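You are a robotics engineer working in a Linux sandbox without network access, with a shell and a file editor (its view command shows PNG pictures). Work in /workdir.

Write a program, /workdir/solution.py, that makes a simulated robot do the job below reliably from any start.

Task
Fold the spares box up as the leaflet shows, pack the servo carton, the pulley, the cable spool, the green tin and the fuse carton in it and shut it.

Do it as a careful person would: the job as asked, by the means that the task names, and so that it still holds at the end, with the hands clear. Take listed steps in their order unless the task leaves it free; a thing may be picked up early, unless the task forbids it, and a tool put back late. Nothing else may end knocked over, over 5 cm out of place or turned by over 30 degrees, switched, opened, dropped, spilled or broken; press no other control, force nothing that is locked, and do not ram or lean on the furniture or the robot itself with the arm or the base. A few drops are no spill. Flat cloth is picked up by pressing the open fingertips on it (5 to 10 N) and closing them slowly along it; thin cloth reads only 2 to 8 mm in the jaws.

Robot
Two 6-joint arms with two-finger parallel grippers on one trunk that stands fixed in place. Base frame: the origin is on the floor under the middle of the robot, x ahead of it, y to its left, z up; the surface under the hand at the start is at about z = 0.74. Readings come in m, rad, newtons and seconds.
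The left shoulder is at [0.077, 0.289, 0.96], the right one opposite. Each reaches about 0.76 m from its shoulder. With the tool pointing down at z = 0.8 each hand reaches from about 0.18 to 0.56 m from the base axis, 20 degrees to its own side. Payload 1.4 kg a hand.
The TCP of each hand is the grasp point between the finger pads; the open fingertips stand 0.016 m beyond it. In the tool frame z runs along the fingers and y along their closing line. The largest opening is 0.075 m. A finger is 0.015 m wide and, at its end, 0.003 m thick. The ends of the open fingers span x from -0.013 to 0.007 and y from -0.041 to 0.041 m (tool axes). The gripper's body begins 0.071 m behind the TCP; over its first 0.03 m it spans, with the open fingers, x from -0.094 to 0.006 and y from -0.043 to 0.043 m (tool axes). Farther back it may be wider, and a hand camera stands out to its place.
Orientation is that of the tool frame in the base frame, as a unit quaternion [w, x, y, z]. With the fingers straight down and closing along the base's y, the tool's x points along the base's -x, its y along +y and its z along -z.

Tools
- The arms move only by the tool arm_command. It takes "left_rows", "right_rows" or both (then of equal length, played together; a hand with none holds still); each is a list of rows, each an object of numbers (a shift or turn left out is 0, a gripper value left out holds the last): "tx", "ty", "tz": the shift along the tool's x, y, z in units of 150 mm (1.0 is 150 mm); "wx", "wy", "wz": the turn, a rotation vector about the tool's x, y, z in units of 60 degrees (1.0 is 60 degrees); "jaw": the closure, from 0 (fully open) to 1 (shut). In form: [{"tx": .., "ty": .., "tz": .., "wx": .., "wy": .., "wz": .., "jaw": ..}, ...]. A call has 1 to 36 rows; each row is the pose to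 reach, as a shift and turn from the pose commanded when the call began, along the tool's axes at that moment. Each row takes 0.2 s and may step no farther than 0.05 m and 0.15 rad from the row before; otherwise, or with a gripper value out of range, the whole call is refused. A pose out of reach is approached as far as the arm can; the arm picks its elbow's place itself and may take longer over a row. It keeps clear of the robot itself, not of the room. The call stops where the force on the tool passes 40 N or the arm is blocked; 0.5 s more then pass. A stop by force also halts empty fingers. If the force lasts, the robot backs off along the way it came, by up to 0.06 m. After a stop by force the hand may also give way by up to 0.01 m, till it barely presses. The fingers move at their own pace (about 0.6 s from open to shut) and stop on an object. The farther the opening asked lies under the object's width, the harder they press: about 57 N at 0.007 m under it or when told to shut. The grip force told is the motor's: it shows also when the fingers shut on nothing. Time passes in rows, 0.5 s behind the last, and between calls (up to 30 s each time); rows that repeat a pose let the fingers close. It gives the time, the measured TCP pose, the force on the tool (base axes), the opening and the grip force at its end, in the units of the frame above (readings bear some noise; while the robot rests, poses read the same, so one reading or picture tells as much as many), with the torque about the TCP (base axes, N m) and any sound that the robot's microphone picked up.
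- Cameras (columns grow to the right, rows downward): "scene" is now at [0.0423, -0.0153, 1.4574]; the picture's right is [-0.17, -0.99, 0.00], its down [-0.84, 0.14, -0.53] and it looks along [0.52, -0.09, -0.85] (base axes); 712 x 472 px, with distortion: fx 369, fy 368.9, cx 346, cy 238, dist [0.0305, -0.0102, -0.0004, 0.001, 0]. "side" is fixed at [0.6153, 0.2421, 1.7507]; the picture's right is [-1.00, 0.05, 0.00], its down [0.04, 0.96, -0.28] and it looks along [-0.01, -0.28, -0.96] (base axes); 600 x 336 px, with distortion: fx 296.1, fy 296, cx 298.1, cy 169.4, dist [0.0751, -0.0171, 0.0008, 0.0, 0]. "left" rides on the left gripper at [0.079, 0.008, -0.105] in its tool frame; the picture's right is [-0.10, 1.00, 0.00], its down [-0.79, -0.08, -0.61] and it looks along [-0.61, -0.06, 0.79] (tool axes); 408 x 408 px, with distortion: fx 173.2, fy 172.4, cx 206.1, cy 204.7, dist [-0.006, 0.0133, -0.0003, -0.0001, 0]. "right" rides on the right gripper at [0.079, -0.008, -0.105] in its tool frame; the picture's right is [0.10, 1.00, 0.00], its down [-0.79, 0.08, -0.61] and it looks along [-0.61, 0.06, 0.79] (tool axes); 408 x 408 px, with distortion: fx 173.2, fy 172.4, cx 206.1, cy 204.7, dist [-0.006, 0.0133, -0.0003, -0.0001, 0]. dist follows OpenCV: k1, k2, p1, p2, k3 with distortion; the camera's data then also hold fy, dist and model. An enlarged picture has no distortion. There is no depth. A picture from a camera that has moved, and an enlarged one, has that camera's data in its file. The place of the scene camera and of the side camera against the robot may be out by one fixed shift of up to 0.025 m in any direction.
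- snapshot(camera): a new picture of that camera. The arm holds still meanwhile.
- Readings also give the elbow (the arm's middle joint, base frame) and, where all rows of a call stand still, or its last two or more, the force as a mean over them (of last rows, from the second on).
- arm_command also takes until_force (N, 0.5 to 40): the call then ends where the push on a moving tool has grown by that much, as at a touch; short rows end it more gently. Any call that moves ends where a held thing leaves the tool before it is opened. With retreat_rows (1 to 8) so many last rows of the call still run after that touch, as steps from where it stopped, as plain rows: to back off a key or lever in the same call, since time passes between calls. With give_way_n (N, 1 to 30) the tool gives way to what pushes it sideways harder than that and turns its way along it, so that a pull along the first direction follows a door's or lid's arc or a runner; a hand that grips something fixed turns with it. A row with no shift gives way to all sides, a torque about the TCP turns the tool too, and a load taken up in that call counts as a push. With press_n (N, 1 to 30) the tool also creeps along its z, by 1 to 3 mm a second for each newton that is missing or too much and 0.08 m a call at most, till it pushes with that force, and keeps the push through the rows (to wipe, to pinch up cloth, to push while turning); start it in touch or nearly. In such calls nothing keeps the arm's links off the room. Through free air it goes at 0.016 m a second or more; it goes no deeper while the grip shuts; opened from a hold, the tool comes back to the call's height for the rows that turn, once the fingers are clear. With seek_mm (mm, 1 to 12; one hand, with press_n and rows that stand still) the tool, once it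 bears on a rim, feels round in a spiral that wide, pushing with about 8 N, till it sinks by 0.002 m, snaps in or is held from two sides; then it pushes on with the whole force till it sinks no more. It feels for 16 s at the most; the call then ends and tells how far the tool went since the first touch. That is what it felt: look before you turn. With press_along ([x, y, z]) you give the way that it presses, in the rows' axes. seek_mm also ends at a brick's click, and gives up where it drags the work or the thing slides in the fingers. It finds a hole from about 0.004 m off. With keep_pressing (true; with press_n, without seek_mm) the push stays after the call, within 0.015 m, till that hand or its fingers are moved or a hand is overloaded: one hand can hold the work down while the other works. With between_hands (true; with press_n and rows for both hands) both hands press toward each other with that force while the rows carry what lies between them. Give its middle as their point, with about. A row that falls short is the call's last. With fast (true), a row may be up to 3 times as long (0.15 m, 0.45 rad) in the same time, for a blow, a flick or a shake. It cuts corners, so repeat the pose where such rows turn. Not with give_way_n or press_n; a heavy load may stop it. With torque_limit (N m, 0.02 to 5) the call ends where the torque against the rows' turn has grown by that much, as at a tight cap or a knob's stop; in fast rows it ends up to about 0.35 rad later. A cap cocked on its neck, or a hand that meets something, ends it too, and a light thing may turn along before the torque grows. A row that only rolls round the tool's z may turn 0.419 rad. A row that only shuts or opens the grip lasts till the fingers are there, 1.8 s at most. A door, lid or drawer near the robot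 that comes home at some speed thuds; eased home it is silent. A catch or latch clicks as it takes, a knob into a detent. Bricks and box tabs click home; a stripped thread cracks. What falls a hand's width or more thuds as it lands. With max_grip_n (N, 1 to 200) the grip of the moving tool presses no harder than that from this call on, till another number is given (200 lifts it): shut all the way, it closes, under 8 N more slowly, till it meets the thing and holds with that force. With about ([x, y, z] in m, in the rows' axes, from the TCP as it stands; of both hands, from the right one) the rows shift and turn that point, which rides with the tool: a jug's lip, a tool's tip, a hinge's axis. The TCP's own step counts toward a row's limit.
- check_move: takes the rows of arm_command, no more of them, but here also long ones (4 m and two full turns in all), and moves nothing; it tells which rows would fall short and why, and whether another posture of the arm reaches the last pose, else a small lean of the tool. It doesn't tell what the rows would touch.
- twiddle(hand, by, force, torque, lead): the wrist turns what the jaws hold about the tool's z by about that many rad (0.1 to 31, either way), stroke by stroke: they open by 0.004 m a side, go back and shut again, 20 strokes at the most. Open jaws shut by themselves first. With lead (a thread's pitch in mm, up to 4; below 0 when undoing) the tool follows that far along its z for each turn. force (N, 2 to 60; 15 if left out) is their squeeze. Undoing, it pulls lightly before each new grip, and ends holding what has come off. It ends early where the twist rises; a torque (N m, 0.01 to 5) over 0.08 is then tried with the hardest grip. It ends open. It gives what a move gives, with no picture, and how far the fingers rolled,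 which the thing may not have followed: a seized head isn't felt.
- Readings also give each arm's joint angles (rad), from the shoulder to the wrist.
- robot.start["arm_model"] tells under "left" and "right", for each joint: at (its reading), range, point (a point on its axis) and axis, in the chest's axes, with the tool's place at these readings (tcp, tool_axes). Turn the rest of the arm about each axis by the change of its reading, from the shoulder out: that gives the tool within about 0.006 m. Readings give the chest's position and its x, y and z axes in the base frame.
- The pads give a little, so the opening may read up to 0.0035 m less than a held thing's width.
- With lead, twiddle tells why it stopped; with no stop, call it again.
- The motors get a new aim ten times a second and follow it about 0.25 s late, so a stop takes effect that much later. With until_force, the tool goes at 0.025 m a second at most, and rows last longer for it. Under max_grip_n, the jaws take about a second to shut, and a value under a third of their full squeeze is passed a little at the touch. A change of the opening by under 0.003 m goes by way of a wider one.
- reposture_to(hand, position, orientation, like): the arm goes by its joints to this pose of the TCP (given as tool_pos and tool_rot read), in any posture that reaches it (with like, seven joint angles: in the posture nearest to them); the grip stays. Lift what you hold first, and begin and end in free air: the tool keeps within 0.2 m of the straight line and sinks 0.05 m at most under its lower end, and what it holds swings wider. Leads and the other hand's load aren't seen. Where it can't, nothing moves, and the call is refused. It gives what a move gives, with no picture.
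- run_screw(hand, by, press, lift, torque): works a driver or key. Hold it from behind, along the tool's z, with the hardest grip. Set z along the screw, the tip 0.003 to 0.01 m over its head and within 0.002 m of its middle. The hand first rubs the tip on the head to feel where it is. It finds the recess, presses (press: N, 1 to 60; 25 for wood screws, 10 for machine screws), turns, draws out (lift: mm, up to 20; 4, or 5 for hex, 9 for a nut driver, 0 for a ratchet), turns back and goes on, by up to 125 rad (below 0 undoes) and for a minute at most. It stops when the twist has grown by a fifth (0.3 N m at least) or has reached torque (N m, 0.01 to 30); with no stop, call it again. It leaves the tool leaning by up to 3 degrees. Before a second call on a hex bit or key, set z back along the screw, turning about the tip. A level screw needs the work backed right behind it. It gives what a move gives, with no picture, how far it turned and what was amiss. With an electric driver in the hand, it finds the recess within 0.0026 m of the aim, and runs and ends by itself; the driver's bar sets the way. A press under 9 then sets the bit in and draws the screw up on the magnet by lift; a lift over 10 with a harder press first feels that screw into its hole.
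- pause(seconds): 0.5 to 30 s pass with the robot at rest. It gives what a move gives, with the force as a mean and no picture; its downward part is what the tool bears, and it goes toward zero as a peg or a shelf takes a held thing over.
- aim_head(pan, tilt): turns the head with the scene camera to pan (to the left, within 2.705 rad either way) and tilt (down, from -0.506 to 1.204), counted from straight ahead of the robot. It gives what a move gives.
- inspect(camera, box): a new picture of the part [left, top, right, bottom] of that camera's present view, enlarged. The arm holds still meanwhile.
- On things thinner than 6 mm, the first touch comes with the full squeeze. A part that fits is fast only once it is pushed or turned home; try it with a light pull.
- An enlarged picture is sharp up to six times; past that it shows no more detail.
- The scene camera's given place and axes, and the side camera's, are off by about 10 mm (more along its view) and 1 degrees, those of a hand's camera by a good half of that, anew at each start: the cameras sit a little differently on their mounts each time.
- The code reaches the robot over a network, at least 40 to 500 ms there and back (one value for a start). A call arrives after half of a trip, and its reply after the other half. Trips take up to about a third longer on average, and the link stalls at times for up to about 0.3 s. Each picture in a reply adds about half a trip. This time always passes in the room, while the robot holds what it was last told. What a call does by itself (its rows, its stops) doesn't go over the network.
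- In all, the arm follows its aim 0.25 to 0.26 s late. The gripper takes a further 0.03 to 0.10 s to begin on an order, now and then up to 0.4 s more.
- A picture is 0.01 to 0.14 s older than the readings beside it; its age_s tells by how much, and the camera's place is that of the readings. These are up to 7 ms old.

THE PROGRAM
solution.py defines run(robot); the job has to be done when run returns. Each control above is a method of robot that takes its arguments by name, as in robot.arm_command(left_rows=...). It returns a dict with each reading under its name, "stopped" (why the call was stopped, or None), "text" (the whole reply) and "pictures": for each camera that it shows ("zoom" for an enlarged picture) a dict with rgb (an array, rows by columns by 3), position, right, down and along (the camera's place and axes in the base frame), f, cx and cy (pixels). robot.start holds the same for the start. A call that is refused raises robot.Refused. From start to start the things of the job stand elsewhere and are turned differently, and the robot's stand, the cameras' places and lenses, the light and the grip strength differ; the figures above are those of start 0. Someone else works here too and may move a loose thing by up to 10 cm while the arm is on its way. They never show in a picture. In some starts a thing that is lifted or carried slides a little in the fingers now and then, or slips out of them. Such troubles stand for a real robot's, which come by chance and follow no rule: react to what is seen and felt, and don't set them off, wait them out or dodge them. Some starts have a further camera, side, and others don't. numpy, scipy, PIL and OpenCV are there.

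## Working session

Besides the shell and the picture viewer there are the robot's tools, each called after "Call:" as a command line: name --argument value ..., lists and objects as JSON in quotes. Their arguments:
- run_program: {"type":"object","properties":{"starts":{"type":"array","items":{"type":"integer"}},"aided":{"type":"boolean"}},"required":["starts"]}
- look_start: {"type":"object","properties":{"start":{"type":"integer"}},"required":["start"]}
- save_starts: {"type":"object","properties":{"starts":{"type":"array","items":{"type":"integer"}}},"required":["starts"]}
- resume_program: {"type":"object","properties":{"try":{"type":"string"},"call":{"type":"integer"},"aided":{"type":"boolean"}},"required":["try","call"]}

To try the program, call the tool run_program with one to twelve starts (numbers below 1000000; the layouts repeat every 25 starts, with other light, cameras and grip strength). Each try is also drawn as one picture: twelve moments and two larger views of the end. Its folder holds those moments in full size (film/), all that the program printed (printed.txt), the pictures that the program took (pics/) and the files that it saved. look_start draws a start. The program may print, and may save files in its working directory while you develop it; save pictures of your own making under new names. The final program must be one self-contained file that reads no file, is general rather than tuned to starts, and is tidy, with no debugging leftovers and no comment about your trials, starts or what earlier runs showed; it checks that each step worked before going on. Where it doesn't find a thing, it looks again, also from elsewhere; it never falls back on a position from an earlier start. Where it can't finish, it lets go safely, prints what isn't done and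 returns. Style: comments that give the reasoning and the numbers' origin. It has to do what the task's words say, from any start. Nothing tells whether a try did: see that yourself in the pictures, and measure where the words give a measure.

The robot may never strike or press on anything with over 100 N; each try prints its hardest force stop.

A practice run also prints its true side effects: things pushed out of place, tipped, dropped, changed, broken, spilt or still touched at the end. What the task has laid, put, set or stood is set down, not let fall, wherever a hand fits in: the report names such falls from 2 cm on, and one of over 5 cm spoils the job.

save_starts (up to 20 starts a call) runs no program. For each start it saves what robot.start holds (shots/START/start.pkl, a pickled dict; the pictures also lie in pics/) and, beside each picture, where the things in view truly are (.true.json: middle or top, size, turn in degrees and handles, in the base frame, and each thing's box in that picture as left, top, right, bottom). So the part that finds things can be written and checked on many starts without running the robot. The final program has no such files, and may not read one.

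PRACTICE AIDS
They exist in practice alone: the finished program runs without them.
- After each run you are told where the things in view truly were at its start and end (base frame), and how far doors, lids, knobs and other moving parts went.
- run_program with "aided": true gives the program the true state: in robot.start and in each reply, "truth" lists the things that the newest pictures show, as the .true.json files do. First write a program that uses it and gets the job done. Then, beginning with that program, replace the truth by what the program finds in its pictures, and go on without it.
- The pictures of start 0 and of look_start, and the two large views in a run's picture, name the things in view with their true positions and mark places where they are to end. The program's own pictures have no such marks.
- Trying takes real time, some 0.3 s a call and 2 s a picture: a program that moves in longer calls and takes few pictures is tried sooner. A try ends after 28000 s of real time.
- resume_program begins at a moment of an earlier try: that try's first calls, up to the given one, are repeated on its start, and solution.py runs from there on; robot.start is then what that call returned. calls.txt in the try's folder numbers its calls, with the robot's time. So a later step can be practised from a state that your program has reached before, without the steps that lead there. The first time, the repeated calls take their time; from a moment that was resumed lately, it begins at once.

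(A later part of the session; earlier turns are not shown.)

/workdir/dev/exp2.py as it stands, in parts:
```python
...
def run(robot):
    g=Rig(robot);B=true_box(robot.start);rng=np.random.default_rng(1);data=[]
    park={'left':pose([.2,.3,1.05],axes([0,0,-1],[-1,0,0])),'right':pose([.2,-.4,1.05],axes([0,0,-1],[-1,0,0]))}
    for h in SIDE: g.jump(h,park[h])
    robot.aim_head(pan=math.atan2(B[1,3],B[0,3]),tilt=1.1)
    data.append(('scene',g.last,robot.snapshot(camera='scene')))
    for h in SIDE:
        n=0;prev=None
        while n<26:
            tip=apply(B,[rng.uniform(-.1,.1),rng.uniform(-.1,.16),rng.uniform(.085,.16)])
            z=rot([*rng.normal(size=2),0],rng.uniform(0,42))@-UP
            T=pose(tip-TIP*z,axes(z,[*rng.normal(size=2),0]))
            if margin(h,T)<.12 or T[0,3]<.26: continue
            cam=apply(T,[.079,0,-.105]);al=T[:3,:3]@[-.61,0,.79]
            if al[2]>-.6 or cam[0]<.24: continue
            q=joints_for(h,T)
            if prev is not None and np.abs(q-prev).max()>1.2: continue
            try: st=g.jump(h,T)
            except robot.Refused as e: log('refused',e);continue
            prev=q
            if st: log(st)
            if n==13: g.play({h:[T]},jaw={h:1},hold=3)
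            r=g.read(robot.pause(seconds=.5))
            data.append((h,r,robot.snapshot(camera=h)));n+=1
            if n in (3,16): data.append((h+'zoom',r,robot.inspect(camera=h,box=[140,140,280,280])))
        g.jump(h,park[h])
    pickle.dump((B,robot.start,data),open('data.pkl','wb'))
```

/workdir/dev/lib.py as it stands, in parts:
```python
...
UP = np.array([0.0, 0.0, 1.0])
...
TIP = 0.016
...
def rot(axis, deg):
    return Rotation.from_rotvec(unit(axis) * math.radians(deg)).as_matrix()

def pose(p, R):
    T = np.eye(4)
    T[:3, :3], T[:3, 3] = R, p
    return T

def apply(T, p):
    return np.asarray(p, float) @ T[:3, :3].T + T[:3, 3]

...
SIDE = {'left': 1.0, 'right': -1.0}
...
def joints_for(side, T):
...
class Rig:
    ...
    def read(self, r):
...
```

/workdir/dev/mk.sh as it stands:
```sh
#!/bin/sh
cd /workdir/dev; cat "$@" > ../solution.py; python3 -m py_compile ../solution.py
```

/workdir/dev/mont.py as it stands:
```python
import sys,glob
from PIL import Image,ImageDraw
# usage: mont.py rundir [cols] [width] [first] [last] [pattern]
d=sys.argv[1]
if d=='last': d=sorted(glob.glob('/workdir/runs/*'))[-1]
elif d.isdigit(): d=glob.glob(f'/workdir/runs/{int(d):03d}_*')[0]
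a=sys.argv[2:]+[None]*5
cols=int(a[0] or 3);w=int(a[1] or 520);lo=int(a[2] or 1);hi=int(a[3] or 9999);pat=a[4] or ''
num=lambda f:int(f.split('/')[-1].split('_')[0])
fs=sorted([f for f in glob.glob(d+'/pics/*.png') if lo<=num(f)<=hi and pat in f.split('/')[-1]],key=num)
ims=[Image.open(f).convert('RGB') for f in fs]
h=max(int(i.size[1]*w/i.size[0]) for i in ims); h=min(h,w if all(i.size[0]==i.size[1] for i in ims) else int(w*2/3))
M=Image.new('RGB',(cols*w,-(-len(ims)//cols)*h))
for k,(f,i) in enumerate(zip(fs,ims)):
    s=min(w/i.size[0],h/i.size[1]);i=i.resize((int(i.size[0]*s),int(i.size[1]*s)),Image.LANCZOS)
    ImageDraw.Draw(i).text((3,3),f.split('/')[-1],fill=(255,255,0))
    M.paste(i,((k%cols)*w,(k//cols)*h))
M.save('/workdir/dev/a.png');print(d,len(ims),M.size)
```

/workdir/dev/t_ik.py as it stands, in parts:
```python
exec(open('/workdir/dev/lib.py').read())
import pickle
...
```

Call:
run_program --starts '[17,14,7]' --aided true

```text
start 17: the program crashed; ended at 0 s after 1 calls; force stops 0; side effects: none; picture: runs/007_start17/film.png
truly, at the start (base frame, m): spares box middle [0.297, 0.107, 0.741], turned -83.0 degrees; servo carton middle [0.537, 0.485, 0.757], turned -99.0 degrees; spares box inside top [0.299, 0.107, 0.743], turned -83.0 degrees; pulley middle [0.516, 0.387, 0.756], turned -99.0 degrees; cable spool middle [0.438, 0.502, 0.756], turned -99.0 degrees; green tin middle [0.398, 0.406, 0.756], turned -99.0 degrees; fuse carton middle [0.345, 0.507, 0.755], turned -99.0 degrees; spares box right side middle [0.314, -0.026, 0.741], turned to 0.0 degrees (shut 90.0, open 0.0); spares box right front ear middle [0.213, -0.039, 0.741], turned to -0.0 degrees (shut 90.0, open 0.0); spares box front wall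 middle [0.198, 0.094, 0.741], turned to -0.0 degrees (shut 90.0, open 0.0); spares box wall top middle [0.173, 0.091, 0.741], turned to -0.0 degrees (shut 90.0, open 0.0); spares box right back ear middle [0.412, -0.013, 0.741], turned to 0.0 degrees (shut 90.0, open 0.0); spares box inner wall middle [0.148, 0.087, 0.741], turned to -0.0 degrees (shut 90.0, open 0.0); spares box back wall middle [0.395, 0.12, 0.741], turned to -0.0 degrees (shut 90.0, open 0.0); spares box left side middle [0.28, 0.24, 0.741], turned to 0.0 degrees (shut 90.0, open 0.0); spares box left front ear middle [0.179, 0.227, 0.741], turned to -0.0 degrees (shut 90.0, open 0.0)
truly, at the end (base frame, m): spares box middle [0.297, 0.107, 0.741], turned -83.0 degrees; servo carton middle [0.537, 0.485, 0.757], turned -99.0 degrees; spares box inside top [0.299, 0.107, 0.743], turned -83.0 degrees; pulley middle [0.516, 0.387, 0.756], turned -99.0 degrees; cable spool middle [0.438, 0.502, 0.756], turned -99.0 degrees; green tin middle [0.398, 0.406, 0.756], turned -99.0 degrees; fuse carton middle [0.345, 0.507, 0.755], turned -99.0 degrees; spares box right side middle [0.314, -0.026, 0.741], turned to 0.0 degrees (shut 90.0, open 0.0); spares box right front ear middle [0.213, -0.039, 0.741], turned to -0.0 degrees (shut 90.0, open 0.0); spares box front wall middle [0.198, 0.094, 0.741], turned to -0.0 degrees (shut 90.0, open 0.0); spares box wall top middle [0.173, 0.091, 0.741], turned to -0.0 degrees (shut 90.0, open 0.0); spares box right back ear middle [0.412, -0.013, 0.741], turned to 0.0 degrees (shut 90.0, open 0.0); spares box inner wall middle [0.148, 0.087, 0.741], turned to -0.0 degrees (shut 90.0, open 0.0); spares box back wall middle [0.395, 0.12, 0.741], turned to -0.0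 degrees (shut 90.0, open 0.0); spares box left side middle [0.28, 0.24, 0.741], turned to 0.0 degrees (shut 90.0, open 0.0); spares box left front ear middle [0.179, 0.227, 0.741], turned to -0.0 degrees (shut 90.0, open 0.0)
truly, parts that move: spares box right side turns from 90 (shut) to 0 (open) degrees: 0 at the start, 0 to 0 on the way, 0 at the end; spares box right front ear turns from 90 (shut) to 0 (open) degrees: -0 at the start, -0 to -0 on the way, -0 at the end; spares box front wall turns from 90 (shut) to 0 (open) degrees: -0 at the start, -0 to -0 on the way, -0 at the end; spares box wall top turns from 90 (shut) to 0 (open) degrees: -0 at the start, -0 to -0 on the way, -0 at the end; spares box right back ear turns from 90 (shut) to 0 (open) degrees: 0 at the start, 0 to 0 on the way, 0 at the end; spares box inner wall turns from 90 (shut) to 0 (open) degrees: -0 at the start, -0 to -0 on the way, -0 at the end; spares box back wall turns from 90 (shut) to 0 (open) degrees: -0 at the start, -0 to -0 on the way, -0 at the end; spares box left side turns from 90 (shut) to 0 (open) degrees: 0 at the start, 0 to 0 on the way, 0 at the end
Traceback (most recent call last):
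  File "solution.py", line 159, in run
    for h in SIDE: g.jump(h,park[h])
                   ~~~~~~^^^^^^^^^^^
  File "solution.py", line 126, in jump
    r = self.read(self.robot.reposture_to(hand=h, position=[float(v) for v in T[:3, 3]], orientation=[float(w), float(x), float(y), float(z)]))
                  ~~~~~~~~~~~~~~~~~~~~~~~^^^^^^^^^^^^^^^^^^^^^^^^^^^^^^^^^^^^^^^^^^^^^^^^^^^^^^^^^^^^^^^^^^^^^^^^^^^^^^^^^^^^^^^^^^^^^^^^^^^^^
Refused: it found no way there; nothing moved

start 14: the program crashed; ended at 0 s after 1 calls; force stops 0; side effects: none; picture: runs/007_start14/film.png
truly, at the start (base frame, m): spares box middle [0.351, -0.124, 0.741], turned -125.0 degrees; servo carton middle [0.572, 0.196, 0.757], turned -137.0 degrees; spares box inside top [0.352, -0.125, 0.743], turned -125.0 degrees; pulley middle [0.495, 0.132, 0.756], turned -137.0 degrees; cable spool middle [0.506, 0.271, 0.756], turned -137.0 degrees; green tin middle [0.414, 0.22, 0.756], turned -137.0 degrees; fuse carton middle [0.436, 0.332, 0.755], turned -137.0 degrees; spares box front wall middle [0.27, -0.067, 0.741], turned to -0.0 degrees (shut 90.0, open 0.0); spares box wall top middle [0.249, -0.052, 0.741], turned to -0.0 degrees (shut 90.0, open 0.0); spares box inner wall middle [0.228, -0.037, 0.741], turned to 0.0 degrees (shut 90.0, open 0.0); spares box left front ear middle [0.345, 0.044, 0.741], turned to -0.0 degrees (shut 90.0, open 0.0); spares box right front ear middle [0.19, -0.175, 0.741], turned to -0.0 degrees (shut 90.0, open 0.0); spares box left side middle [0.428, -0.015, 0.741], turned to 0.0 degrees (shut 90.0, open 0.0); spares box right side middle [0.273, -0.233, 0.741], turned to 0.0 degrees (shut 90.0, open 0.0); spares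 box back wall middle [0.432, -0.181, 0.741], turned to -0.0 degrees (shut 90.0, open 0.0); spares tray middle [0.473, 0.233, 0.746], turned -137.0 degrees
truly, at the end (base frame, m): spares box middle [0.351, -0.124, 0.741], turned -125.0 degrees; servo carton middle [0.572, 0.196, 0.757], turned -137.0 degrees; spares box inside top [0.352, -0.125, 0.743], turned -125.0 degrees; pulley middle [0.495, 0.132, 0.756], turned -137.0 degrees; cable spool middle [0.506, 0.271, 0.756], turned -137.0 degrees; green tin middle [0.414, 0.22, 0.756], turned -137.0 degrees; fuse carton middle [0.436, 0.332, 0.755], turned -137.0 degrees; spares box front wall middle [0.27, -0.067, 0.741], turned to -0.0 degrees (shut 90.0, open 0.0); spares box wall top middle [0.249, -0.052, 0.741], turned to -0.0 degrees (shut 90.0, open 0.0); spares box inner wall middle [0.228, -0.037, 0.741], turned to 0.0 degrees (shut 90.0, open 0.0); spares box left front ear middle [0.345, 0.044, 0.741], turned to -0.0 degrees (shut 90.0, open 0.0); spares box right front ear middle [0.19, -0.175, 0.741], turned to -0.0 degrees (shut 90.0, open 0.0); spares box left side middle [0.428, -0.015, 0.741], turned to 0.0 degrees (shut 90.0, open 0.0); spares box right side middle [0.273, -0.233, 0.741], turned to 0.0 degrees (shut 90.0, open 0.0); spares box back wall middle [0.432, -0.181, 0.741], turned to -0.0 degrees (shut 90.0, open 0.0); spares tray middle [0.473, 0.233, 0.746], turned -137.0 degrees
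truly, parts that move: spares box front wall turns from 90 (shut) to 0 (open) degrees: -0 at the start, -0 to -0 on the way, -0 at the end; spares box wall top turns from 90 (shut) to 0 (open) degrees: -0 at the start, -0 to -0 on the way, -0 at the end; spares box inner wall turns from 90 (shut) to 0 (open) degrees: 0 at the start, 0 to 0 on the way, 0 at the end; spares box left front ear turns from 90 (shut) to 0 (open) degrees: -0 at the start, -0 to -0 on the way, -0 at the end; spares box right front ear turns from 90 (shut) to 0 (open) degrees: -0 at the start, -0 to -0 on the way, -0 at the end; spares box left side turns from 90 (shut) to 0 (open) degrees: 0 at the start, 0 to 0 on the way, 0 at the end; spares box right side turns from 90 (shut) to 0 (open) degrees: 0 at the start, 0 to 0 on the way, 0 at the end; spares box back wall turns from 90 (shut) to 0 (open) degrees: -0 at the start, -0 to -0 on the way, -0 at the end
Traceback (most recent call last):
  File "solution.py", line 159, in run
    for h in SIDE: g.jump(h,park[h])
                   ~~~~~~^^^^^^^^^^^
  File "solution.py", line 126, in jump
    r = self.read(self.robot.reposture_to(hand=h, position=[float(v) for v in T[:3, 3]], orientation=[float(w), float(x), float(y), float(z)]))
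                  ~~~~~~~~~~~~~~~~~~~~~~~^^^^^^^^^^^^^^^^^^^^^^^^^^^^^^^^^^^^^^^^^^^^^^^^^^^^^^^^^^^^^^^^^^^^^^^^^^^^^^^^^^^^^^^^^^^^^^^^^^^^^
Refused: it found no way there; nothing moved

start 7: the program crashed; ended at 0 s after 1 calls; force stops 0; side effects: none; picture: runs/007_start7/film.png
truly, at the start (base frame, m): spares box middle [0.327, -0.118, 0.741], turned -152.0 degrees; servo carton middle [0.69, 0.172, 0.757], turned -39.0 degrees; spares box inside top [0.328, -0.119, 0.743], turned -152.0 degrees; pulley middle [0.764, 0.105, 0.756], turned -39.0 degrees; cable spool middle [0.625, 0.096, 0.756], turned -39.0 degrees; green tin middle [0.688, 0.012, 0.756], turned -39.0 degrees; fuse carton middle [0.574, 0.018, 0.755], turned -39.0 degrees; spares box inner wall middle [0.257, 0.015, 0.741], turned to -0.0 degrees (shut 90.0, open 0.0); spares box left front ear middle [0.398, 0.035, 0.741], turned to -0.0 degrees (shut 90.0, open 0.0); spares box wall top middle [0.269, -0.007, 0.741], turned to -0.0 degrees (shut 90.0, open 0.0); spares box front wall middle [0.281, -0.03, 0.741], turned to -0.0 degrees (shut 90.0, open 0.0); spares box right front ear middle [0.161, -0.09, 0.741], turned to -0.0 degrees (shut 90.0, open 0.0); spares box right side middle [0.209, -0.18, 0.741], turned to 0.0 degrees (shut 90.0, open 0.0); spares box left side middle [0.446, -0.055, 0.741], turned to 0.0 degrees (shut 90.0, open 0.0); spares box back wall middle [0.374, -0.206, 0.741], turned to -0.0 degrees (shut 90.0, open 0.0); spares box right back ear middle [0.255, -0.268, 0.741], turned to 0.0 degrees (shut 90.0, open 0.0)
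truly, at the end (base frame, m): spares box middle [0.327, -0.118, 0.741], turned -152.0 degrees; servo carton middle [0.69, 0.172, 0.757], turned -39.0 degrees; spares box inside top [0.328, -0.119, 0.743], turned -152.0 degrees; pulley middle [0.764, 0.105, 0.756], turned -39.0 degrees; cable spool middle [0.625, 0.096, 0.756], turned -39.0 degrees; green tin middle [0.688, 0.012, 0.756], turned -39.0 degrees; fuse carton middle [0.574, 0.018, 0.755], turned -39.0 degrees; spares box inner wall middle [0.257, 0.015, 0.741], turned to -0.0 degrees (shut 90.0, open 0.0); spares box left front ear middle [0.398, 0.035, 0.741], turned to -0.0 degrees (shut 90.0, open 0.0); spares box wall top middle [0.269, -0.007, 0.741], turned to -0.0 degrees (shut 90.0, open 0.0); spares box front wall middle [0.281, -0.03, 0.741], turned to -0.0 degrees (shut 90.0, open 0.0); spares box right front ear middle [0.161, -0.09, 0.741], turned to -0.0 degrees (shut 90.0, open 0.0); spares box right side middle [0.209, -0.18, 0.741], turned to 0.0 degrees (shut 90.0, open 0.0); spares box left side middle [0.446, -0.055, 0.741], turned to 0.0 degrees (shut 90.0, open 0.0); spares box back wall middle [0.374, -0.206, 0.741], turned to -0.0 degrees (shut 90.0, open 0.0); spares box right back ear middle [0.255, -0.268, 0.741], turned to 0.0 degrees (shut 90.0, open 0.0)
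truly, parts that move: spares box inner wall turns from 90 (shut) to 0 (open) degrees: -0 at the start, -0 to -0 on the way, -0 at the end; spares box left front ear turns from 90 (shut) to 0 (open) degrees: -0 at the start, -0 to -0 on the way, -0 at the end; spares box wall top turns from 90 (shut) to 0 (open) degrees: -0 at the start, -0 to -0 on the way, -0 at the end; spares box front wall turns from 90 (shut) to 0 (open) degrees: -0 at the start, -0 to -0 on the way, -0 at the end; spares box right front ear turns from 90 (shut) to 0 (open) degrees: -0 at the start, -0 to -0 on the way, -0 at the end; spares box right side turns from 90 (shut) to 0 (open) degrees: 0 at the start, 0 to 0 on the way, 0 at the end; spares box left side turns from 90 (shut) to 0 (open) degrees: 0 at the start, 0 to 0 on the way, 0 at the end; spares box back wall turns from 90 (shut) to 0 (open) degrees: -0 at the start, -0 to -0 on the way, -0 at the end
Traceback (most recent call last):
  File "solution.py", line 159, in run
    for h in SIDE: g.jump(h,park[h])
                   ~~~~~~^^^^^^^^^^^
  File "solution.py", line 126, in jump
    r = self.read(self.robot.reposture_to(hand=h, position=[float(v) for v in T[:3, 3]], orientation=[float(w), float(x), float(y), float(z)]))
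                  ~~~~~~~~~~~~~~~~~~~~~~~^^^^^^^^^^^^^^^^^^^^^^^^^^^^^^^^^^^^^^^^^^^^^^^^^^^^^^^^^^^^^^^^^^^^^^^^^^^^^^^^^^^^^^^^^^^^^^^^^^^^^
Refused: it found no way there; nothing moved
```

```bash
cd /workdir; sed -i 's/\[.2,.3,1.05\]/[.25,.28,.98]/; s/\[.2,-.4,1.05\]/[.25,-.42,.98]/' dev/exp2.py; dev/mk.sh lib.py dbg.py exp2.py
```

```text
(no output)
```

Call:
run_program --starts '[17,7]' --aided true

```text
start 17: the program ran to its end; ended at 139 s after 168 calls; force stops 0; side effects: none; picture: runs/008_start17/film.png
truly, at the start (base frame, m): spares box middle [0.297, 0.107, 0.741], turned -83.0 degrees; servo carton middle [0.537, 0.485, 0.757], turned -99.0 degrees; spares box inside top [0.299, 0.107, 0.743], turned -83.0 degrees; pulley middle [0.516, 0.387, 0.756], turned -99.0 degrees; cable spool middle [0.438, 0.502, 0.756], turned -99.0 degrees; green tin middle [0.398, 0.406, 0.756], turned -99.0 degrees; fuse carton middle [0.345, 0.507, 0.755], turned -99.0 degrees; spares box right side middle [0.314, -0.026, 0.741], turned to 0.0 degrees (shut 90.0, open 0.0); spares box right front ear middle [0.213, -0.039, 0.741], turned to -0.0 degrees (shut 90.0, open 0.0); spares box front wall middle [0.198, 0.094, 0.741], turned to -0.0 degrees (shut 90.0, open 0.0); spares box wall top middle [0.173, 0.091, 0.741], turned to -0.0 degrees (shut 90.0, open 0.0); spares box right back ear middle [0.412, -0.013, 0.741], turned to 0.0 degrees (shut 90.0, open 0.0); spares box inner wall middle [0.148, 0.087, 0.741], turned to -0.0 degrees (shut 90.0, open 0.0); spares box back wall middle [0.395, 0.12, 0.741], turned to -0.0 degrees (shut 90.0, open 0.0); spares box left side middle [0.28, 0.24, 0.741], turned to 0.0 degrees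 (shut 90.0, open 0.0); spares box left front ear middle [0.179, 0.227, 0.741], turned to -0.0 degrees (shut 90.0, open 0.0)
truly, at the end (base frame, m): spares box middle [0.297, 0.107, 0.741], turned -83.0 degrees; servo carton middle [0.537, 0.485, 0.757], turned -99.0 degrees; spares box inside top [0.299, 0.107, 0.743], turned -83.0 degrees; pulley middle [0.516, 0.387, 0.756], turned -99.0 degrees; cable spool middle [0.438, 0.502, 0.756], turned -99.0 degrees; green tin middle [0.398, 0.406, 0.756], turned -99.0 degrees; fuse carton middle [0.345, 0.507, 0.755], turned -99.0 degrees; spares box left side middle [0.28, 0.24, 0.741], turned to 0.0 degrees (shut 90.0, open 0.0); spares box left front ear middle [0.179, 0.227, 0.741], turned to -0.0 degrees (shut 90.0, open 0.0); spares box left back ear middle [0.377, 0.252, 0.741], turned to 0.0 degrees (shut 90.0, open 0.0); spares box front wall middle [0.198, 0.094, 0.741], turned to -0.0 degrees (shut 90.0, open 0.0); spares box wall top middle [0.173, 0.091, 0.741], turned to -0.0 degrees (shut 90.0, open 0.0); spares box back wall middle [0.395, 0.12, 0.741], turned to -0.0 degrees (shut 90.0, open 0.0); spares box inner wall middle [0.148, 0.087, 0.741], turned to -0.0 degrees (shut 90.0, open 0.0); spares box left lid wing middle [0.475, 0.255, 0.741], turned to 0.0 degrees (shut 90.0, open 0.0); yellow duster middle [0.507, -0.401, 0.756]
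truly, parts that move: spares box right side turns from 90 (shut) to 0 (open) degrees: 0 at the start, 0 to 0 on the way, 0 at the end; spares box right front ear turns from 90 (shut) to 0 (open) degrees: -0 at the start, -0 to -0 on the way, -0 at the end; spares box front wall turns from 90 (shut) to 0 (open) degrees: -0 at the start, -0 to -0 on the way, -0 at the end; spares box wall top turns from 90 (shut) to 0 (open) degrees: -0 at the start, -0 to -0 on the way, -0 at the end; spares box right back ear turns from 90 (shut) to 0 (open) degrees: 0 at the start, 0 to 0 on the way, 0 at the end; spares box inner wall turns from 90 (shut) to 0 (open) degrees: -0 at the start, -0 to -0 on the way, -0 at the end; spares box back wall turns from 90 (shut) to 0 (open) degrees: -0 at the start, -0 to -0 on the way, -0 at the end; spares box left side turns from 90 (shut) to 0 (open) degrees: 0 at the start, 0 to 0 on the way, 0 at the end

start 7: the program ran to its end; ended at 129 s after 168 calls; force stops 0; side effects: none; picture: runs/008_start7/film.png
truly, at the start (base frame, m): spares box middle [0.327, -0.118, 0.741], turned -152.0 degrees; servo carton middle [0.69, 0.172, 0.757], turned -39.0 degrees; spares box inside top [0.328, -0.119, 0.743], turned -152.0 degrees; pulley middle [0.764, 0.105, 0.756], turned -39.0 degrees; cable spool middle [0.625, 0.096, 0.756], turned -39.0 degrees; green tin middle [0.688, 0.012, 0.756], turned -39.0 degrees; fuse carton middle [0.574, 0.018, 0.755], turned -39.0 degrees; spares box inner wall middle [0.257, 0.015, 0.741], turned to -0.0 degrees (shut 90.0, open 0.0); spares box left front ear middle [0.398, 0.035, 0.741], turned to -0.0 degrees (shut 90.0, open 0.0); spares box wall top middle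 [0.269, -0.007, 0.741], turned to -0.0 degrees (shut 90.0, open 0.0); spares box front wall middle [0.281, -0.03, 0.741], turned to -0.0 degrees (shut 90.0, open 0.0); spares box right front ear middle [0.161, -0.09, 0.741], turned to -0.0 degrees (shut 90.0, open 0.0); spares box right side middle [0.209, -0.18, 0.741], turned to 0.0 degrees (shut 90.0, open 0.0); spares box left side middle [0.446, -0.055, 0.741], turned to 0.0 degrees (shut 90.0, open 0.0); spares box back wall middle [0.374, -0.206, 0.741], turned to -0.0 degrees (shut 90.0, open 0.0); spares box right back ear middle [0.255, -0.268, 0.741], turned to 0.0 degrees (shut 90.0, open 0.0)
truly, at the end (base frame, m): spares box middle [0.327, -0.118, 0.741], turned -152.0 degrees; servo carton middle [0.69, 0.172, 0.757], turned -39.0 degrees; spares box inside top [0.328, -0.119, 0.743], turned -152.0 degrees; pulley middle [0.764, 0.105, 0.756], turned -39.0 degrees; cable spool middle [0.625, 0.096, 0.756], turned -39.0 degrees; green tin middle [0.688, 0.012, 0.756], turned -39.0 degrees; fuse carton middle [0.574, 0.018, 0.755], turned -39.0 degrees; spares box right lid wing middle [0.309, -0.349, 0.741], turned to 0.0 degrees (shut 90.0, open 0.0); spares box right back ear middle [0.255, -0.268, 0.741], turned to 0.0 degrees (shut 90.0, open 0.0); spares box lid middle [0.418, -0.289, 0.741], turned to 0.0 degrees (shut 90.0, open 0.0); spares box lid flap middle [0.459, -0.368, 0.741], turned to 0.0 degrees (shut 90.0, open 0.0); yellow duster middle [0.111, -0.607, 0.756]; wash dish middle [0.114, -0.608, 0.753], turned -135.0 degrees; spares box right side middle [0.209, -0.18, 0.741], turned to 0.0 degrees (shut 90.0, open 0.0); spares box back wall middle [0.374, -0.206, 0.741], turned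 to -0.0 degrees (shut 90.0, open 0.0); spares box inner wall middle [0.257, 0.015, 0.741], turned to -0.0 degrees (shut 90.0, open 0.0)
truly, parts that move: spares box inner wall turns from 90 (shut) to 0 (open) degrees: -0 at the start, -0 to -0 on the way, -0 at the end; spares box left front ear turns from 90 (shut) to 0 (open) degrees: -0 at the start, -0 to -0 on the way, -0 at the end; spares box wall top turns from 90 (shut) to 0 (open) degrees: -0 at the start, -0 to -0 on the way, -0 at the end; spares box front wall turns from 90 (shut) to 0 (open) degrees: -0 at the start, -0 to -0 on the way, -0 at the end; spares box right front ear turns from 90 (shut) to 0 (open) degrees: -0 at the start, -0 to -0 on the way, -0 at the end; spares box right side turns from 90 (shut) to 0 (open) degrees: 0 at the start, 0 to 0 on the way, 0 at the end; spares box left side turns from 90 (shut) to 0 (open) degrees: 0 at the start, 0 to 0 on the way, 0 at the end; spares box back wall turns from 90 (shut) to 0 (open) degrees: -0 at the start, -0 to -0 on the way, -0 at the end
```

```bash
cd /workdir; cat runs/008_start*/log.txt; python3 dev/mont.py runs/008_start17 6 300 1 60
```

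```text
runs/008_start17 17 (1800, 600)cat: 'runs/008_start*/log.txt': No such file or directory
```

View /workdir/dev/a.png

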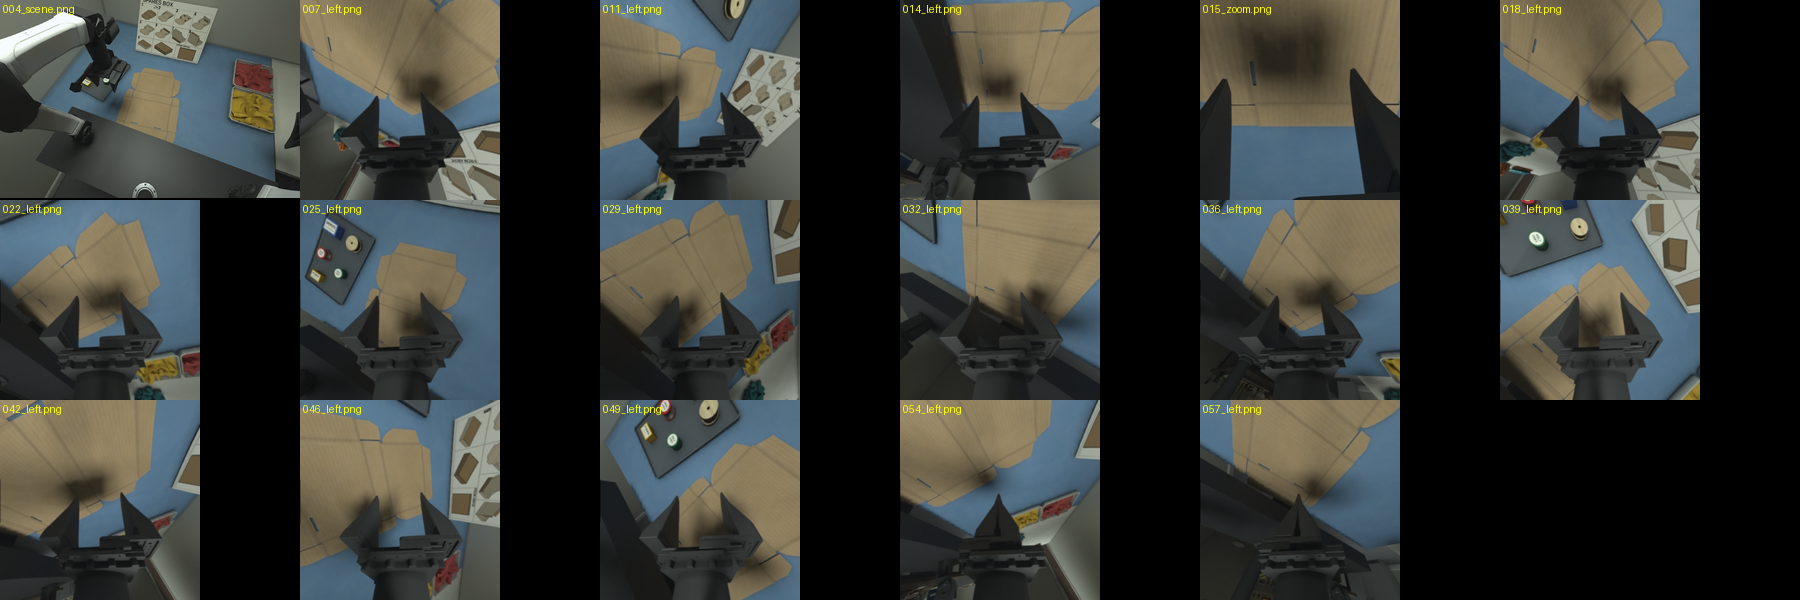

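```bash
cd /workdir; cat > dev/vis0.py <<'E'
exec(open('/workdir/dev/lib.py').read())
import pickle
from scipy.optimize import least_squares
from scipy.ndimage import map_coordinates, distance_transform_edt
from scipy.spatial import cKDTree
np.set_printoptions(precision=1,suppress=True,linewidth=200)
HALF=[(0,-172),(44,-172),(45.5,-175),(76.5,-175),(78,-172),(105.6,-172),(108.5,-128.4),(108.5,-121.6),(112.7,-121.6),(112.7,-80),(111.5,-74),(114.5,-74),(114.5,-132),(144.5,-132),(154.5,-113),(154.5,-73.5),(156.5,-73.5),(156.5,73.5),(154.5,73.5),(154.5,106),(144.5,126),(114.7,126),(114.7,74),(111.5,74),(111.5,122),(107.5,122),(107.5,127.5),(114,129),(122,135),(130,144),(137,155),(143.5,168),(143.5,244.5),(107.5,258.5),(107.5,265),(101.5,265),(90,300),(0,300)]
def outline(half):
    h=np.array(half,float);return np.r_[h,h[-2:0:-1]*[-1,1]]/1000
SLOTS=[np.array([(43.5,-72.4),(43.5,-67.7),(80,-67.7),(80,-72.4)])/1000]
SLOTS.append(SLOTS[0][::-1]*[-1,1])
def dense(polys,step=.0005):
    P,N,I=[],[],[];k=0
    for o in polys:
        for a,b in zip(o,np.roll(o,-1,0)):
            L=np.linalg.norm(b-a);n=max(1,int(L/step));s=(np.arange(n)+.5)/n
            P.append(a+s[:,None]*(b-a));N.append(np.tile([(b-a)[1]/L,-(b-a)[0]/L],(n,1)));I+=[k]*n;k+=1
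    return np.concatenate(P),np.concatenate(N),np.array(I)
MP,MN,MI=dense([outline(HALF)]+SLOTS)
def cam_pose(p):
    R=np.column_stack([p['right'],p['down'],p['along']]);u,_,v=np.linalg.svd(R);return pose(p['position'],u@v)
def KD(p): return np.array([[p['f'],0,p['cx']],[0,p.get('fy',p['f']),p['cy']],[0,0,1]]),np.array(p.get('dist',np.zeros(5)),float)
def rays(p,uv):
    K,D=KD(p);x=cv2.undistortPoints(np.array(uv,float).reshape(-1,1,2),K,D)[:,0];return np.c_[x,np.ones(len(x))]
def proj(p,C,W):
    X=apply(np.linalg.inv(C),W);K,D=KD(p);return cv2.projectPoints(X.reshape(-1,1,3),np.zeros(3),np.zeros(3),K,D)[0][:,0]
def edges(rgb):
    f=cv2.GaussianBlur(rgb.astype('f4'),(0,0),.7);c=(f[...,0]-f[...,2])/(f[...,0]+f[...,2]+15)
    hi,lo=np.median(c[c>.12]),np.median(c[c<-.08]);c=(c-(hi+lo)/2)/((hi-lo)/2)
    gx,gy=cv2.Sobel(c,cv2.CV_32F,1,0)/8,cv2.Sobel(c,cv2.CV_32F,0,1)/8
    pts=[]
    for dy,dx in((0,1),(1,0)):
        a=c[:c.shape[0]-dy,:c.shape[1]-dx];b=c[dy:,dx:];v,u=np.nonzero(a*b<0);s=a[v,u]/(a[v,u]-b[v,u]);pts.append(np.c_[u+s*dx,v+s*dy])
    p=np.concatenate(pts);S=lambda im,q:map_coordinates(im,q.T[::-1],order=1,mode='nearest')
    n=-np.c_[S(gx,p),S(gy,p)];n/=np.linalg.norm(n,axis=1,keepdims=True)+1e-9
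    ok=(S(c,p-2.5*n)>.55)&(S(c,p+2.5*n)<-.55)
    return p[ok],n[ok]
def delta(x): return pose(x[:3],Rotation.from_rotvec(x[3:]).as_matrix())
def onplane(C,r,z):
    d=r@C[:3,:3].T;t=(z-C[2,3])/np.minimum(d[:,2],-.05);return C[:2,3]+t[:,None]*d[:,:2],t
def fitcam(p,C0,OFF=0):
    uv,n=edges(p['rgb']);uv=uv+OFF;r=rays(p,uv);r2=rays(p,uv+n)
    tree=cKDTree(np.c_[MP,MN*.02]);x=np.zeros(6)
    for sc in (12,8,5,3,2,1.2,.8,.6,.5,.5):
        C=C0@delta(x);q,t=onplane(C,r,.003);tg,_=onplane(C,rays(p,uv+n@[[0,1],[-1,0]]),.003);tg-=q;tg/=np.linalg.norm(tg,axis=1,keepdims=True)+1e-12
        nn=tg@[[0,-1],[1,0]];q2,_=onplane(C,r2,.003);mpp=((q2-q)*nn).sum(1);nn*=np.sign(mpp)[:,None];mpp=np.abs(mpp)+1e-9
        d,i=tree.query(np.c_[q,nn*.02]);ok=np.linalg.norm(q-MP[i],axis=1)<np.minimum(.04,mpp*sc*4+.001);i=i[ok]
        z=np.where(((C[:2,3]-MP[i])*MN[i]).sum(1)>0,.0015,.003)
        res=lambda x:np.r_[((onplane(C0@delta(x),r[ok],z)[0]-MP[i])*MN[i]).sum(1)/mpp[ok],x[:3]/.02*sc,x[3:]/.1*sc]
        s=least_squares(res,x,loss='cauchy',f_scale=sc,x_scale=[.01]*3+[.05]*3,max_nfev=8);x=s.x
    e=res(x)[:-6];cov=np.linalg.inv(s.jac.T@s.jac)*.5**2*4
    return C0@delta(x),ok.sum(),len(ok),np.median(np.abs(e)),cov,(uv[ok],i,e*mpp[ok],r[ok],z,mpp[ok])
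E
cat > dev/cal1.py <<'E'
exec(open('/workdir/dev/vis0.py').read())
from PIL import Image
import sys
for run in sys.argv[1:]:
    B,st,data=pickle.load(open(f'/workdir/runs/{run}/data.pkl','rb'));out=[];ims=[]
    for h,r,s in data:
        if h not in SIDE: continue
        p=s['pictures'][h];C0=np.linalg.inv(B)@cam_pose(p)
        C,n,m,e,cov,ex=fitcam(p,C0)
        w,x,y,z=r[h+'_tool_rot'];T=pose(r[h+'_tool_pos'],Rotation.from_quat([x,y,z,w]).as_matrix())
        Tt=B@C@np.linalg.inv(B@C0)@T;D=np.linalg.inv(T)@Tt
        out.append((h,r[h+'_joint angles'],T,B@C0,B@C,cov,n,e,ex))
        if len(out)%3==0: print(h[0],n,m,f'{e:.2f}','tip err world',(apply(Tt,[0,0,TIP])-apply(T,[0,0,TIP]))*1000,'tool',(apply(D,[0,0,TIP])-[0,0,TIP])*1000,'rot tool',np.degrees(Rotation.from_matrix(D[:3,:3]).as_rotvec()),'sd',np.sqrt(np.diag(cov))[:3]*1000)
    pickle.dump((B,out),open(f'/workdir/runs/{run}/fit.pkl','wb'))
E
python3 dev/cal1.py 008_start17 008_start7
```

```text
l 791 799 0.11 tip err world [3.8 5.4 3.1] tool [ 4.4  5.  -3.1] rot tool [ 0.6 -1.5  2.1] sd [0.5 0.7 0.2]
l 563 581 0.13 tip err world [ 7.  -7.   1.8] tool [ 3.8  9.2 -1.5] rot tool [-0.8 -1.9  1.8] sd [1.7 1.4 0.3]
l 640 680 0.09 tip err world [10.4 -1.1 -0. ] tool [ 4.8  9.2 -1.5] rot tool [-1.2 -1.7  1.7] sd [0.8 1.  0.2]
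l 801 820 0.12 tip err world [-0.4  2.6  3.5] tool [ 3.7  1.6 -1.8] rot tool [ 0.9 -1.5  1.7] sd [0.3 1.4 0.3]
l 592 597 0.06 tip err world [ 6.9 -4.4  0.5] tool [ 2.   7.7 -1.7] rot tool [-1.  -1.3  2. ] sd [1.4 0.6 0.4]
l 633 638 0.13 tip err world [ 7.5 -5.7  3.1] tool [ 4.9  7.9 -3.2] rot tool [-1.3 -1.   1.9] sd [1.7 0.5 1. ]
l 851 883 0.11 tip err world [1.9 6.3 2. ] tool [ 4.6  4.7 -2. ] rot tool [ 0.8 -1.5  2.4] sd [0.4 0.8 0.2]
l 800 813 0.11 tip err world [-2.7  4.5  2.5] tool [ 4.8  2.9 -1.7] rot tool [ 1.5 -1.1  2.1] sd [0.7 0.7 0.1]
r 769 775 0.12 tip err world [  6.2 -17.9   3.5] tool [ 14.3 -12.7  -2.9] rot tool [-1.8  4.1  5.2] sd [0.6 0.5 0.2]
r 793 797 0.10 tip err world [ -4.4 -15.6  -5.8] tool [-10.9 -13.   -3.1] rot tool [ 3.9 -0.   5.5] sd [0.6 0.4 0.3]
r 750 784 0.09 tip err world [  0.4 -20.9  -2. ] tool [ -0.9 -20.8  -2.7] rot tool [2.5 3.4 5.6] sd [1.3 0.4 0.4]
r 641 644 0.07 tip err world [  5.7 -13.1   6.6] tool [ -8.6  -2.  -13. ] rot tool [2.4 0.2 7.5] sd [0.4 0.5 0.3]
r 396 664 0.12 tip err world [  4.8 -27.6 -39.2] tool [-14.4 -42.8  17. ] rot tool [-5.4 -0.3  6. ] sd [2.5 2.7 1.7]
r 291 605 0.14 tip err world [ -2.3  34.5 -36. ] tool [-1.3  4.  49.7] rot tool [10.7 -4.6  8. ] sd [2.1 2.2 1.3]
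r 1009 1030 0.15 tip err world [  2.3 -18.2   4.3] tool [ -4.9 -17.1  -6. ] rot tool [2.6 2.8 6.2] sd [0.6 0.3 0.2]
r 788 807 0.08 tip err world [  1.4 -21.7  -2.3] tool [ -3.6 -21.5   1.2] rot tool [3.2 3.  5. ] sd [1.1 0.3 0.3]
r 843 847 0.08 tip err world [ -0.2 -20.6  -7.4] tool [-17.4 -13.2  -1.5] rot tool [ 3.8 -0.7  5.6] sd [0.4 0.6 0.2]
l 895 913 0.08 tip err world [-8.6 -5.9  2.1] tool [-10.4  -1.3  -1.8] rot tool [-3.  -0.7 -4.3] sd [0.4 0.3 0.2]
l 547 548 0.10 tip err world [-7.6 -2.8  4.6] tool [-8.7  0.4 -3.1] rot tool [-2.8 -0.8 -3.6] sd [0.9 0.9 0.9]
l 730 733 0.10 tip err world [-15.9  -9.9  -0.9] tool [-11.9 -14.2  -3. ] rot tool [-2.3 -2.7 -4.8] sd [0.5 0.9 0.2]
l 376 466 0.09 tip err world [-9.3 -4.8  0.1] tool [-10.3   1.6  -0.4] rot tool [-2.8 -0.3 -4.3] sd [0.9 1.  0.4]
l 535 582 0.13 tip err world [-8.4  1.4  8.6] tool [-7.6  3.5 -8.7] rot tool [-2.7  0.1 -3.4] sd [0.8 1.3 1.1]
l 817 877 0.14 tip err world [-5.3 -3.8  6.2] tool [ 3.9 -7.6 -2.8] rot tool [ 0.7 -3.6 -2.6] sd [0.5 0.2 0.3]
l 728 743 0.17 tip err world [-7.  -7.3  8.2] tool [ 7.4 -9.6 -4.8] rot tool [ 1.9 -2.8 -3.1] sd [0.6 0.4 0.4]
l 538 541 0.09 tip err world [-13.9  -7.1   0.2] tool [-15.3   1.3  -2.6] rot tool [-2.9 -0.4 -4.6] sd [0.5 0.8 0.4]
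r 533 533 0.07 tip err world [  7.  -11.9   7.6] tool [13.9 -1.1 -7.4] rot tool [-0.5  2.2 -0.6] sd [1.9 0.9 1. ]
r 539 539 0.09 tip err world [  5.7 -14.9   6.3] tool [16.4 -0.  -5.3] rot tool [-0.1  2.6 -1. ] sd [2.6 0.8 0.6]
r 456 470 0.09 tip err world [ -4.6 -13.1   3.3] tool [  7.1 -10.1  -7.2] rot tool [3.  0.2 0. ] sd [1.4 2.4 0.8]
r 616 622 0.10 tip err world [ -3.1 -11.    7.8] tool [ 6.8 -9.  -7.9] rot tool [ 1.7  0.6 -0.4] sd [0.9 1.  0.6]
r 484 494 0.13 tip err world [  1.3 -12.2   8.7] tool [  8.2  -6.9 -10.6] rot tool [1.9 1.  0.3] sd [1.  1.2 0.2]
r 608 614 0.07 tip err world [-4.9 -1.4  2.4] tool [-0.1 -4.2 -3.7] rot tool [ 2.3 -1.9 -0.9] sd [1.1 0.6 0.5]
r 586 598 0.07 tip err world [-5.2 -3.2 -0. ] tool [-1.3 -5.3 -2.6] rot tool [ 2.3 -2.1 -0.5] sd [1.1 0.6 0.4]
r 648 679 0.10 tip err world [-4.3  2.8  2.8] tool [ 4.  -2.6 -3.5] rot tool [ 2.7 -1.3 -0.1] sd [1.5 0.6 0.2]
r 726 742 0.13 tip err world [  2.9 -11.4  10.5] tool [  7.4  -7.9 -11.5] rot tool [ 1.5  1.3 -0.1] sd [0.3 1.  0.2]
```

```bash
cd /workdir; cat > dev/cal2.py <<'E'
exec(open('/workdir/dev/vis0.py').read())
np.set_printoptions(precision=2,suppress=True,linewidth=200)
def chain(side,q):
    s=SIDE[side]
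    P=np.array([[.06,.3*s,.96],[.08,.3*s,.96],[.08,.3*s,1.224],[.325,.3*s,1.284],[.399,.3*s,1.284],[.399,.3*s,1.284]])
    A=np.array([[0,0,-s],[0,1,0],[0,1,0],[0,1,0],[0,0,s],[-s,0,0]],float)
    d=q-np.array([0,0,np.pi/2,0,np.pi/2,0]);R=np.eye(3);t=np.zeros(3);pp=[];aa=[]
    for i in range(6):
        a=R@A[i];p=R@P[i]+t;pp.append(p);aa.append(a)
        r=cv2.Rodrigues(a*d[i])[0];R=r@R;t=r@(t-p)+p
    return pose(R@[.5652,.3*s,1.24]+t,R@np.array([[0,0,1],[0,1,0],[-1,0,0.]])),np.array(pp),np.array(aa)
def grav(side,q):
    T,p,a=chain(side,q)
    ms=[(1,1.3,(p[1]+p[2])/2),(2,1.0,(p[2]+p[3])/2),(3,.45,(p[3]+p[4])/2),(4,.4,apply(T,[-.044,0,-.15])),(5,.65,apply(T,[-.04,0,-.085]))]
    return np.array([sum(m*np.cross(c-p[i],[0,0,-9.81])@a[i] for j,m,c in ms if j>=i) for i in range(6)])
import sys
if __name__=='__main__':
  for run in sys.argv[1:]:
    B,out=pickle.load(open(f'/workdir/runs/{run}/fit.pkl','rb'))
    for h in SIDE:
        D=[o for o in out if o[0]==h and o[6]>.8*0+400]
        Q=[joints_for(h,o[2]) for o in D];G=[grav(h,q) for q in Q]
        M=np.linalg.inv(D[0][2])@D[0][3]
        for mode in ('off','off+flex','off+flex+lash','all'):
            def model(x,k):
                dq=x[:6].copy()
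                if 'flex' in mode or mode=='all': dq+=x[15:21]*G[k]
                if 'lash' in mode or mode=='all': dq+=x[21:27]*np.tanh(G[k]/.05)
                if mode=='all': dq+=x[27:33]*(Q[k]-[0,.6,1.5,.9,1.57,0])
                return pose([x[12],x[13],0],np.eye(3))@B@pose([0,0,0],rot(UP,np.degrees(x[14])))@np.linalg.inv(B)@chain(h,Q[k]+dq)[0]@M@delta(x[6:12])
            def errs(x):
                E=[np.linalg.inv(D[k][4])@model(x,k) for k in range(len(D))]
                return np.array([np.r_[e[:3,3],cv2.Rodrigues(e[:3,:3])[0][:,0]] for e in E]),np.array([apply(e,apply(np.linalg.inv(M),[0,0,TIP]))-apply(np.linalg.inv(M),[0,0,TIP]) for e in E])
            Wt=[np.linalg.cholesky(np.linalg.inv(o[5]+np.diag([.0002**2]*3+[.001**2]*3))).T for o in D]
            pr=np.r_[[.05]*6,[.005]*3,[.015]*3,.0005,.0005,.004,[.02]*6,[.01]*6,[.02]*6]
            f=lambda x:np.r_[np.concatenate([w@e for w,e in zip(Wt,errs(x)[0])]),x/pr]
            s=least_squares(f,np.zeros(33),loss='soft_l1',x_scale=pr,max_nfev=15);x=s.x;e,t=errs(x)
            print(run,h,mode,'cost %.0f'%s.cost,'tip med',np.median(np.abs(t),0)*1000,'rot',np.degrees(np.median(np.abs(e[:,3:]),0)))
            print('    off',np.degrees(x[:6]),'cam',x[6:9]*1000,np.degrees(x[9:12]));
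            if mode!='off':print('    flex',np.degrees(x[15:21]),'lash',np.degrees(x[21:27]),'gain',x[27:33]*100)
E
python3 dev/cal2.py 008_start17 008_start7
```

```text
008_start17 left off cost 168 tip med [0.95 0.6  0.2 ] rot [0.16 0.2  0.09]
    off [-0.02  0.25  0.4  -1.47 -1.32 -2.18] cam [  5.14  -2.72 -10.2 ] [-0.29  0.07 -0.06]
008_start17 left off+flex cost 139 tip med [0.75 0.97 0.26] rot [0.19 0.2  0.09]
    off [-0.06 -1.2   1.14 -1.18 -1.27 -2.2 ] cam [ 5.22 -3.99 -7.72] [-0.2   0.1  -0.08]
    flex [-0.    0.08 -0.07  0.71  0.89 -0.06] lash [0. 0. 0. 0. 0. 0.] gain [0. 0. 0. 0. 0. 0.]
008_start17 left off+flex+lash cost 143 tip med [0.65 0.93 0.36] rot [0.19 0.18 0.09]
    off [-0.05 -1.24  1.1  -1.36 -1.26 -2.32] cam [ 5.08 -3.7  -8.12] [-0.2   0.11 -0.09]
    flex [-0.    0.08 -0.02  0.62  0.47 -0.01] lash [-0.   -0.05  0.04 -0.02  0.1  -0.03] gain [0. 0. 0. 0. 0. 0.]
008_start17 left all cost 135 tip med [0.53 0.72 0.27] rot [0.19 0.2  0.07]
    off [-0.1  -0.09  1.11 -1.5  -1.24 -2.25] cam [ 4.92 -3.45 -8.32] [-0.23  0.08 -0.1 ]
    flex [ 0.   -0.05  0.    0.94 -0.   -0.01] lash [-0.   -0.    0.04 -0.06  0.09 -0.07] gain [ 0.05  1.13 -0.4   0.25 -0.5   0.06]
008_start17 right off cost 352 tip med [0.97 0.91 0.85] rot [0.19 0.21 0.12]
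    off [-2.35  0.93  0.38  2.49 -0.89  3.81] cam [-6.41  4.37 -9.44] [ 0.29 -0.2   0.5 ]
008_start17 right off+flex cost 318 tip med [0.47 1.   0.7 ] rot [0.18 0.21 0.11]
    off [-1.9   1.11 -3.71  2.89 -0.8   4.17] cam [-5.74  5.36 -8.36] [ 0.32 -0.24  0.64]
    flex [-0.    0.01  0.69  0.12 -0.01  0.47] lash [0. 0. 0. 0. 0. 0.] gain [0. 0. 0. 0. 0. 0.]
008_start17 right off+flex+lash cost 326 tip med [0.85 0.83 0.6 ] rot [0.19 0.26 0.06]
    off [-1.85  0.66 -3.19  2.62 -0.8   4.08] cam [-5.4   5.37 -7.49] [ 0.34 -0.31  0.57]
    flex [0.   0.03 0.68 0.67 0.06 0.22] lash [ 0.    0.03 -0.11  0.   -0.07  1.28] gain [0. 0. 0. 0. 0. 0.]
008_start17 right all cost 425 tip med [0.99 1.18 0.77] rot [0.36 0.25 0.11]
    off [-2.05 -0.23 -0.52  3.38 -1.24  2.73] cam [-1.74  1.4  -2.68] [ 0.14 -0.56  0.02]
    flex [-0.    0.07  0.01  0.32  0.07  0.01] lash [ 0.   -0.01 -0.02  0.09  0.01  0.03] gain [-0.26  0.03  0.11 -0.26 -0.23  0.47]
008_start7 left off cost 474 tip med [0.7  1.13 0.49] rot [0.2  0.17 0.16]
    off [ 1.33  0.64  0.52 -4.01  0.05  3.8 ] cam [-2.09  2.92 -8.72] [-0.38  0.22  0.01]
008_start7 left off+flex cost 411 tip med [0.79 1.21 0.6 ] rot [0.18 0.16 0.18]
    off [ 1.26  0.86 -0.46 -3.42  0.19  3.62] cam [-1.02  1.37 -4.16] [-0.45  0.07 -0.13]
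    flex [-0.   -0.01  0.    0.15  1.11 -0.15] lash [0. 0. 0. 0. 0. 0.] gain [0. 0. 0. 0. 0. 0.]
008_start7 left off+flex+lash cost 573 tip med [2.29 1.14 0.84] rot [0.24 0.21 0.18]
    off [ 1.32 -3.75 -0.1  -4.4   0.46  4.03] cam [-1.35 -0.39 -2.  ] [-0.77  0.15 -0.2 ]
    flex [ 0.    0.15  0.85 -0.85  0.36  0.04] lash [-0.   -0.14 -0.   -0.13  0.08  0.17] gain [0. 0. 0. 0. 0. 0.]
008_start7 left all cost 599 tip med [1.26 1.03 0.78] rot [0.22 0.3  0.22]
    off [ 0.97 -2.24  0.84 -4.88  0.34  4.94] cam [-1.41 -0.69 -1.84] [-0.28  0.29 -0.24]
    flex [-0.   -0.06  0.71  0.07  0.01  0.  ] lash [ 0.   -0.09  0.03 -0.02  0.13  0.02] gain [ 0.94  1.1  -1.36 -0.23 -0.08 -0.06]
008_start7 right off cost 218 tip med [1.01 0.62 0.48] rot [0.21 0.17 0.13]
    off [ 0.63 -0.32  1.79  0.48  1.37  0.04] cam [  1.04   1.08 -12.69] [-0.74 -0.36 -0.36]
008_start7 right off+flex cost 177 tip med [0.48 0.41 0.41] rot [0.22 0.16 0.11]
    off [-0.37 -1.39  1.23  0.91  1.37 -0.01] cam [  1.1   -0.07 -10.28] [-0.65 -0.38 -0.38]
    flex [0.   0.07 0.1  0.52 0.12 0.06] lash [0. 0. 0. 0. 0. 0.] gain [0. 0. 0. 0. 0. 0.]
008_start7 right off+flex+lash cost 363 tip med [1.74 0.76 0.69] rot [0.18 0.24 0.17]
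    off [-0.19  0.77 -1.29  2.38  1.7  -0.47] cam [ 1.05 -2.   -4.77] [-0.03 -0.2  -0.28]
    flex [ 0.   -0.07  0.01  0.4  -0.07 -0.  ] lash [ 0.    0.03 -0.05  0.27 -0.04 -0.02] gain [0. 0. 0. 0. 0. 0.]
008_start7 right all cost 251 tip med [0.99 0.64 0.52] rot [0.12 0.19 0.18]
    off [-0.2   1.16 -2.35  2.02  1.53 -0.35] cam [ 1.21 -1.72 -9.65] [-0.55 -0.26 -0.32]
    flex [-0.   -0.03  0.24 -0.13 -0.32 -0.05] lash [-0.    0.05 -0.09  0.22  0.12 -0.26] gain [-1.1  -1.14  0.02 -0.23  0.76  0.14]
```

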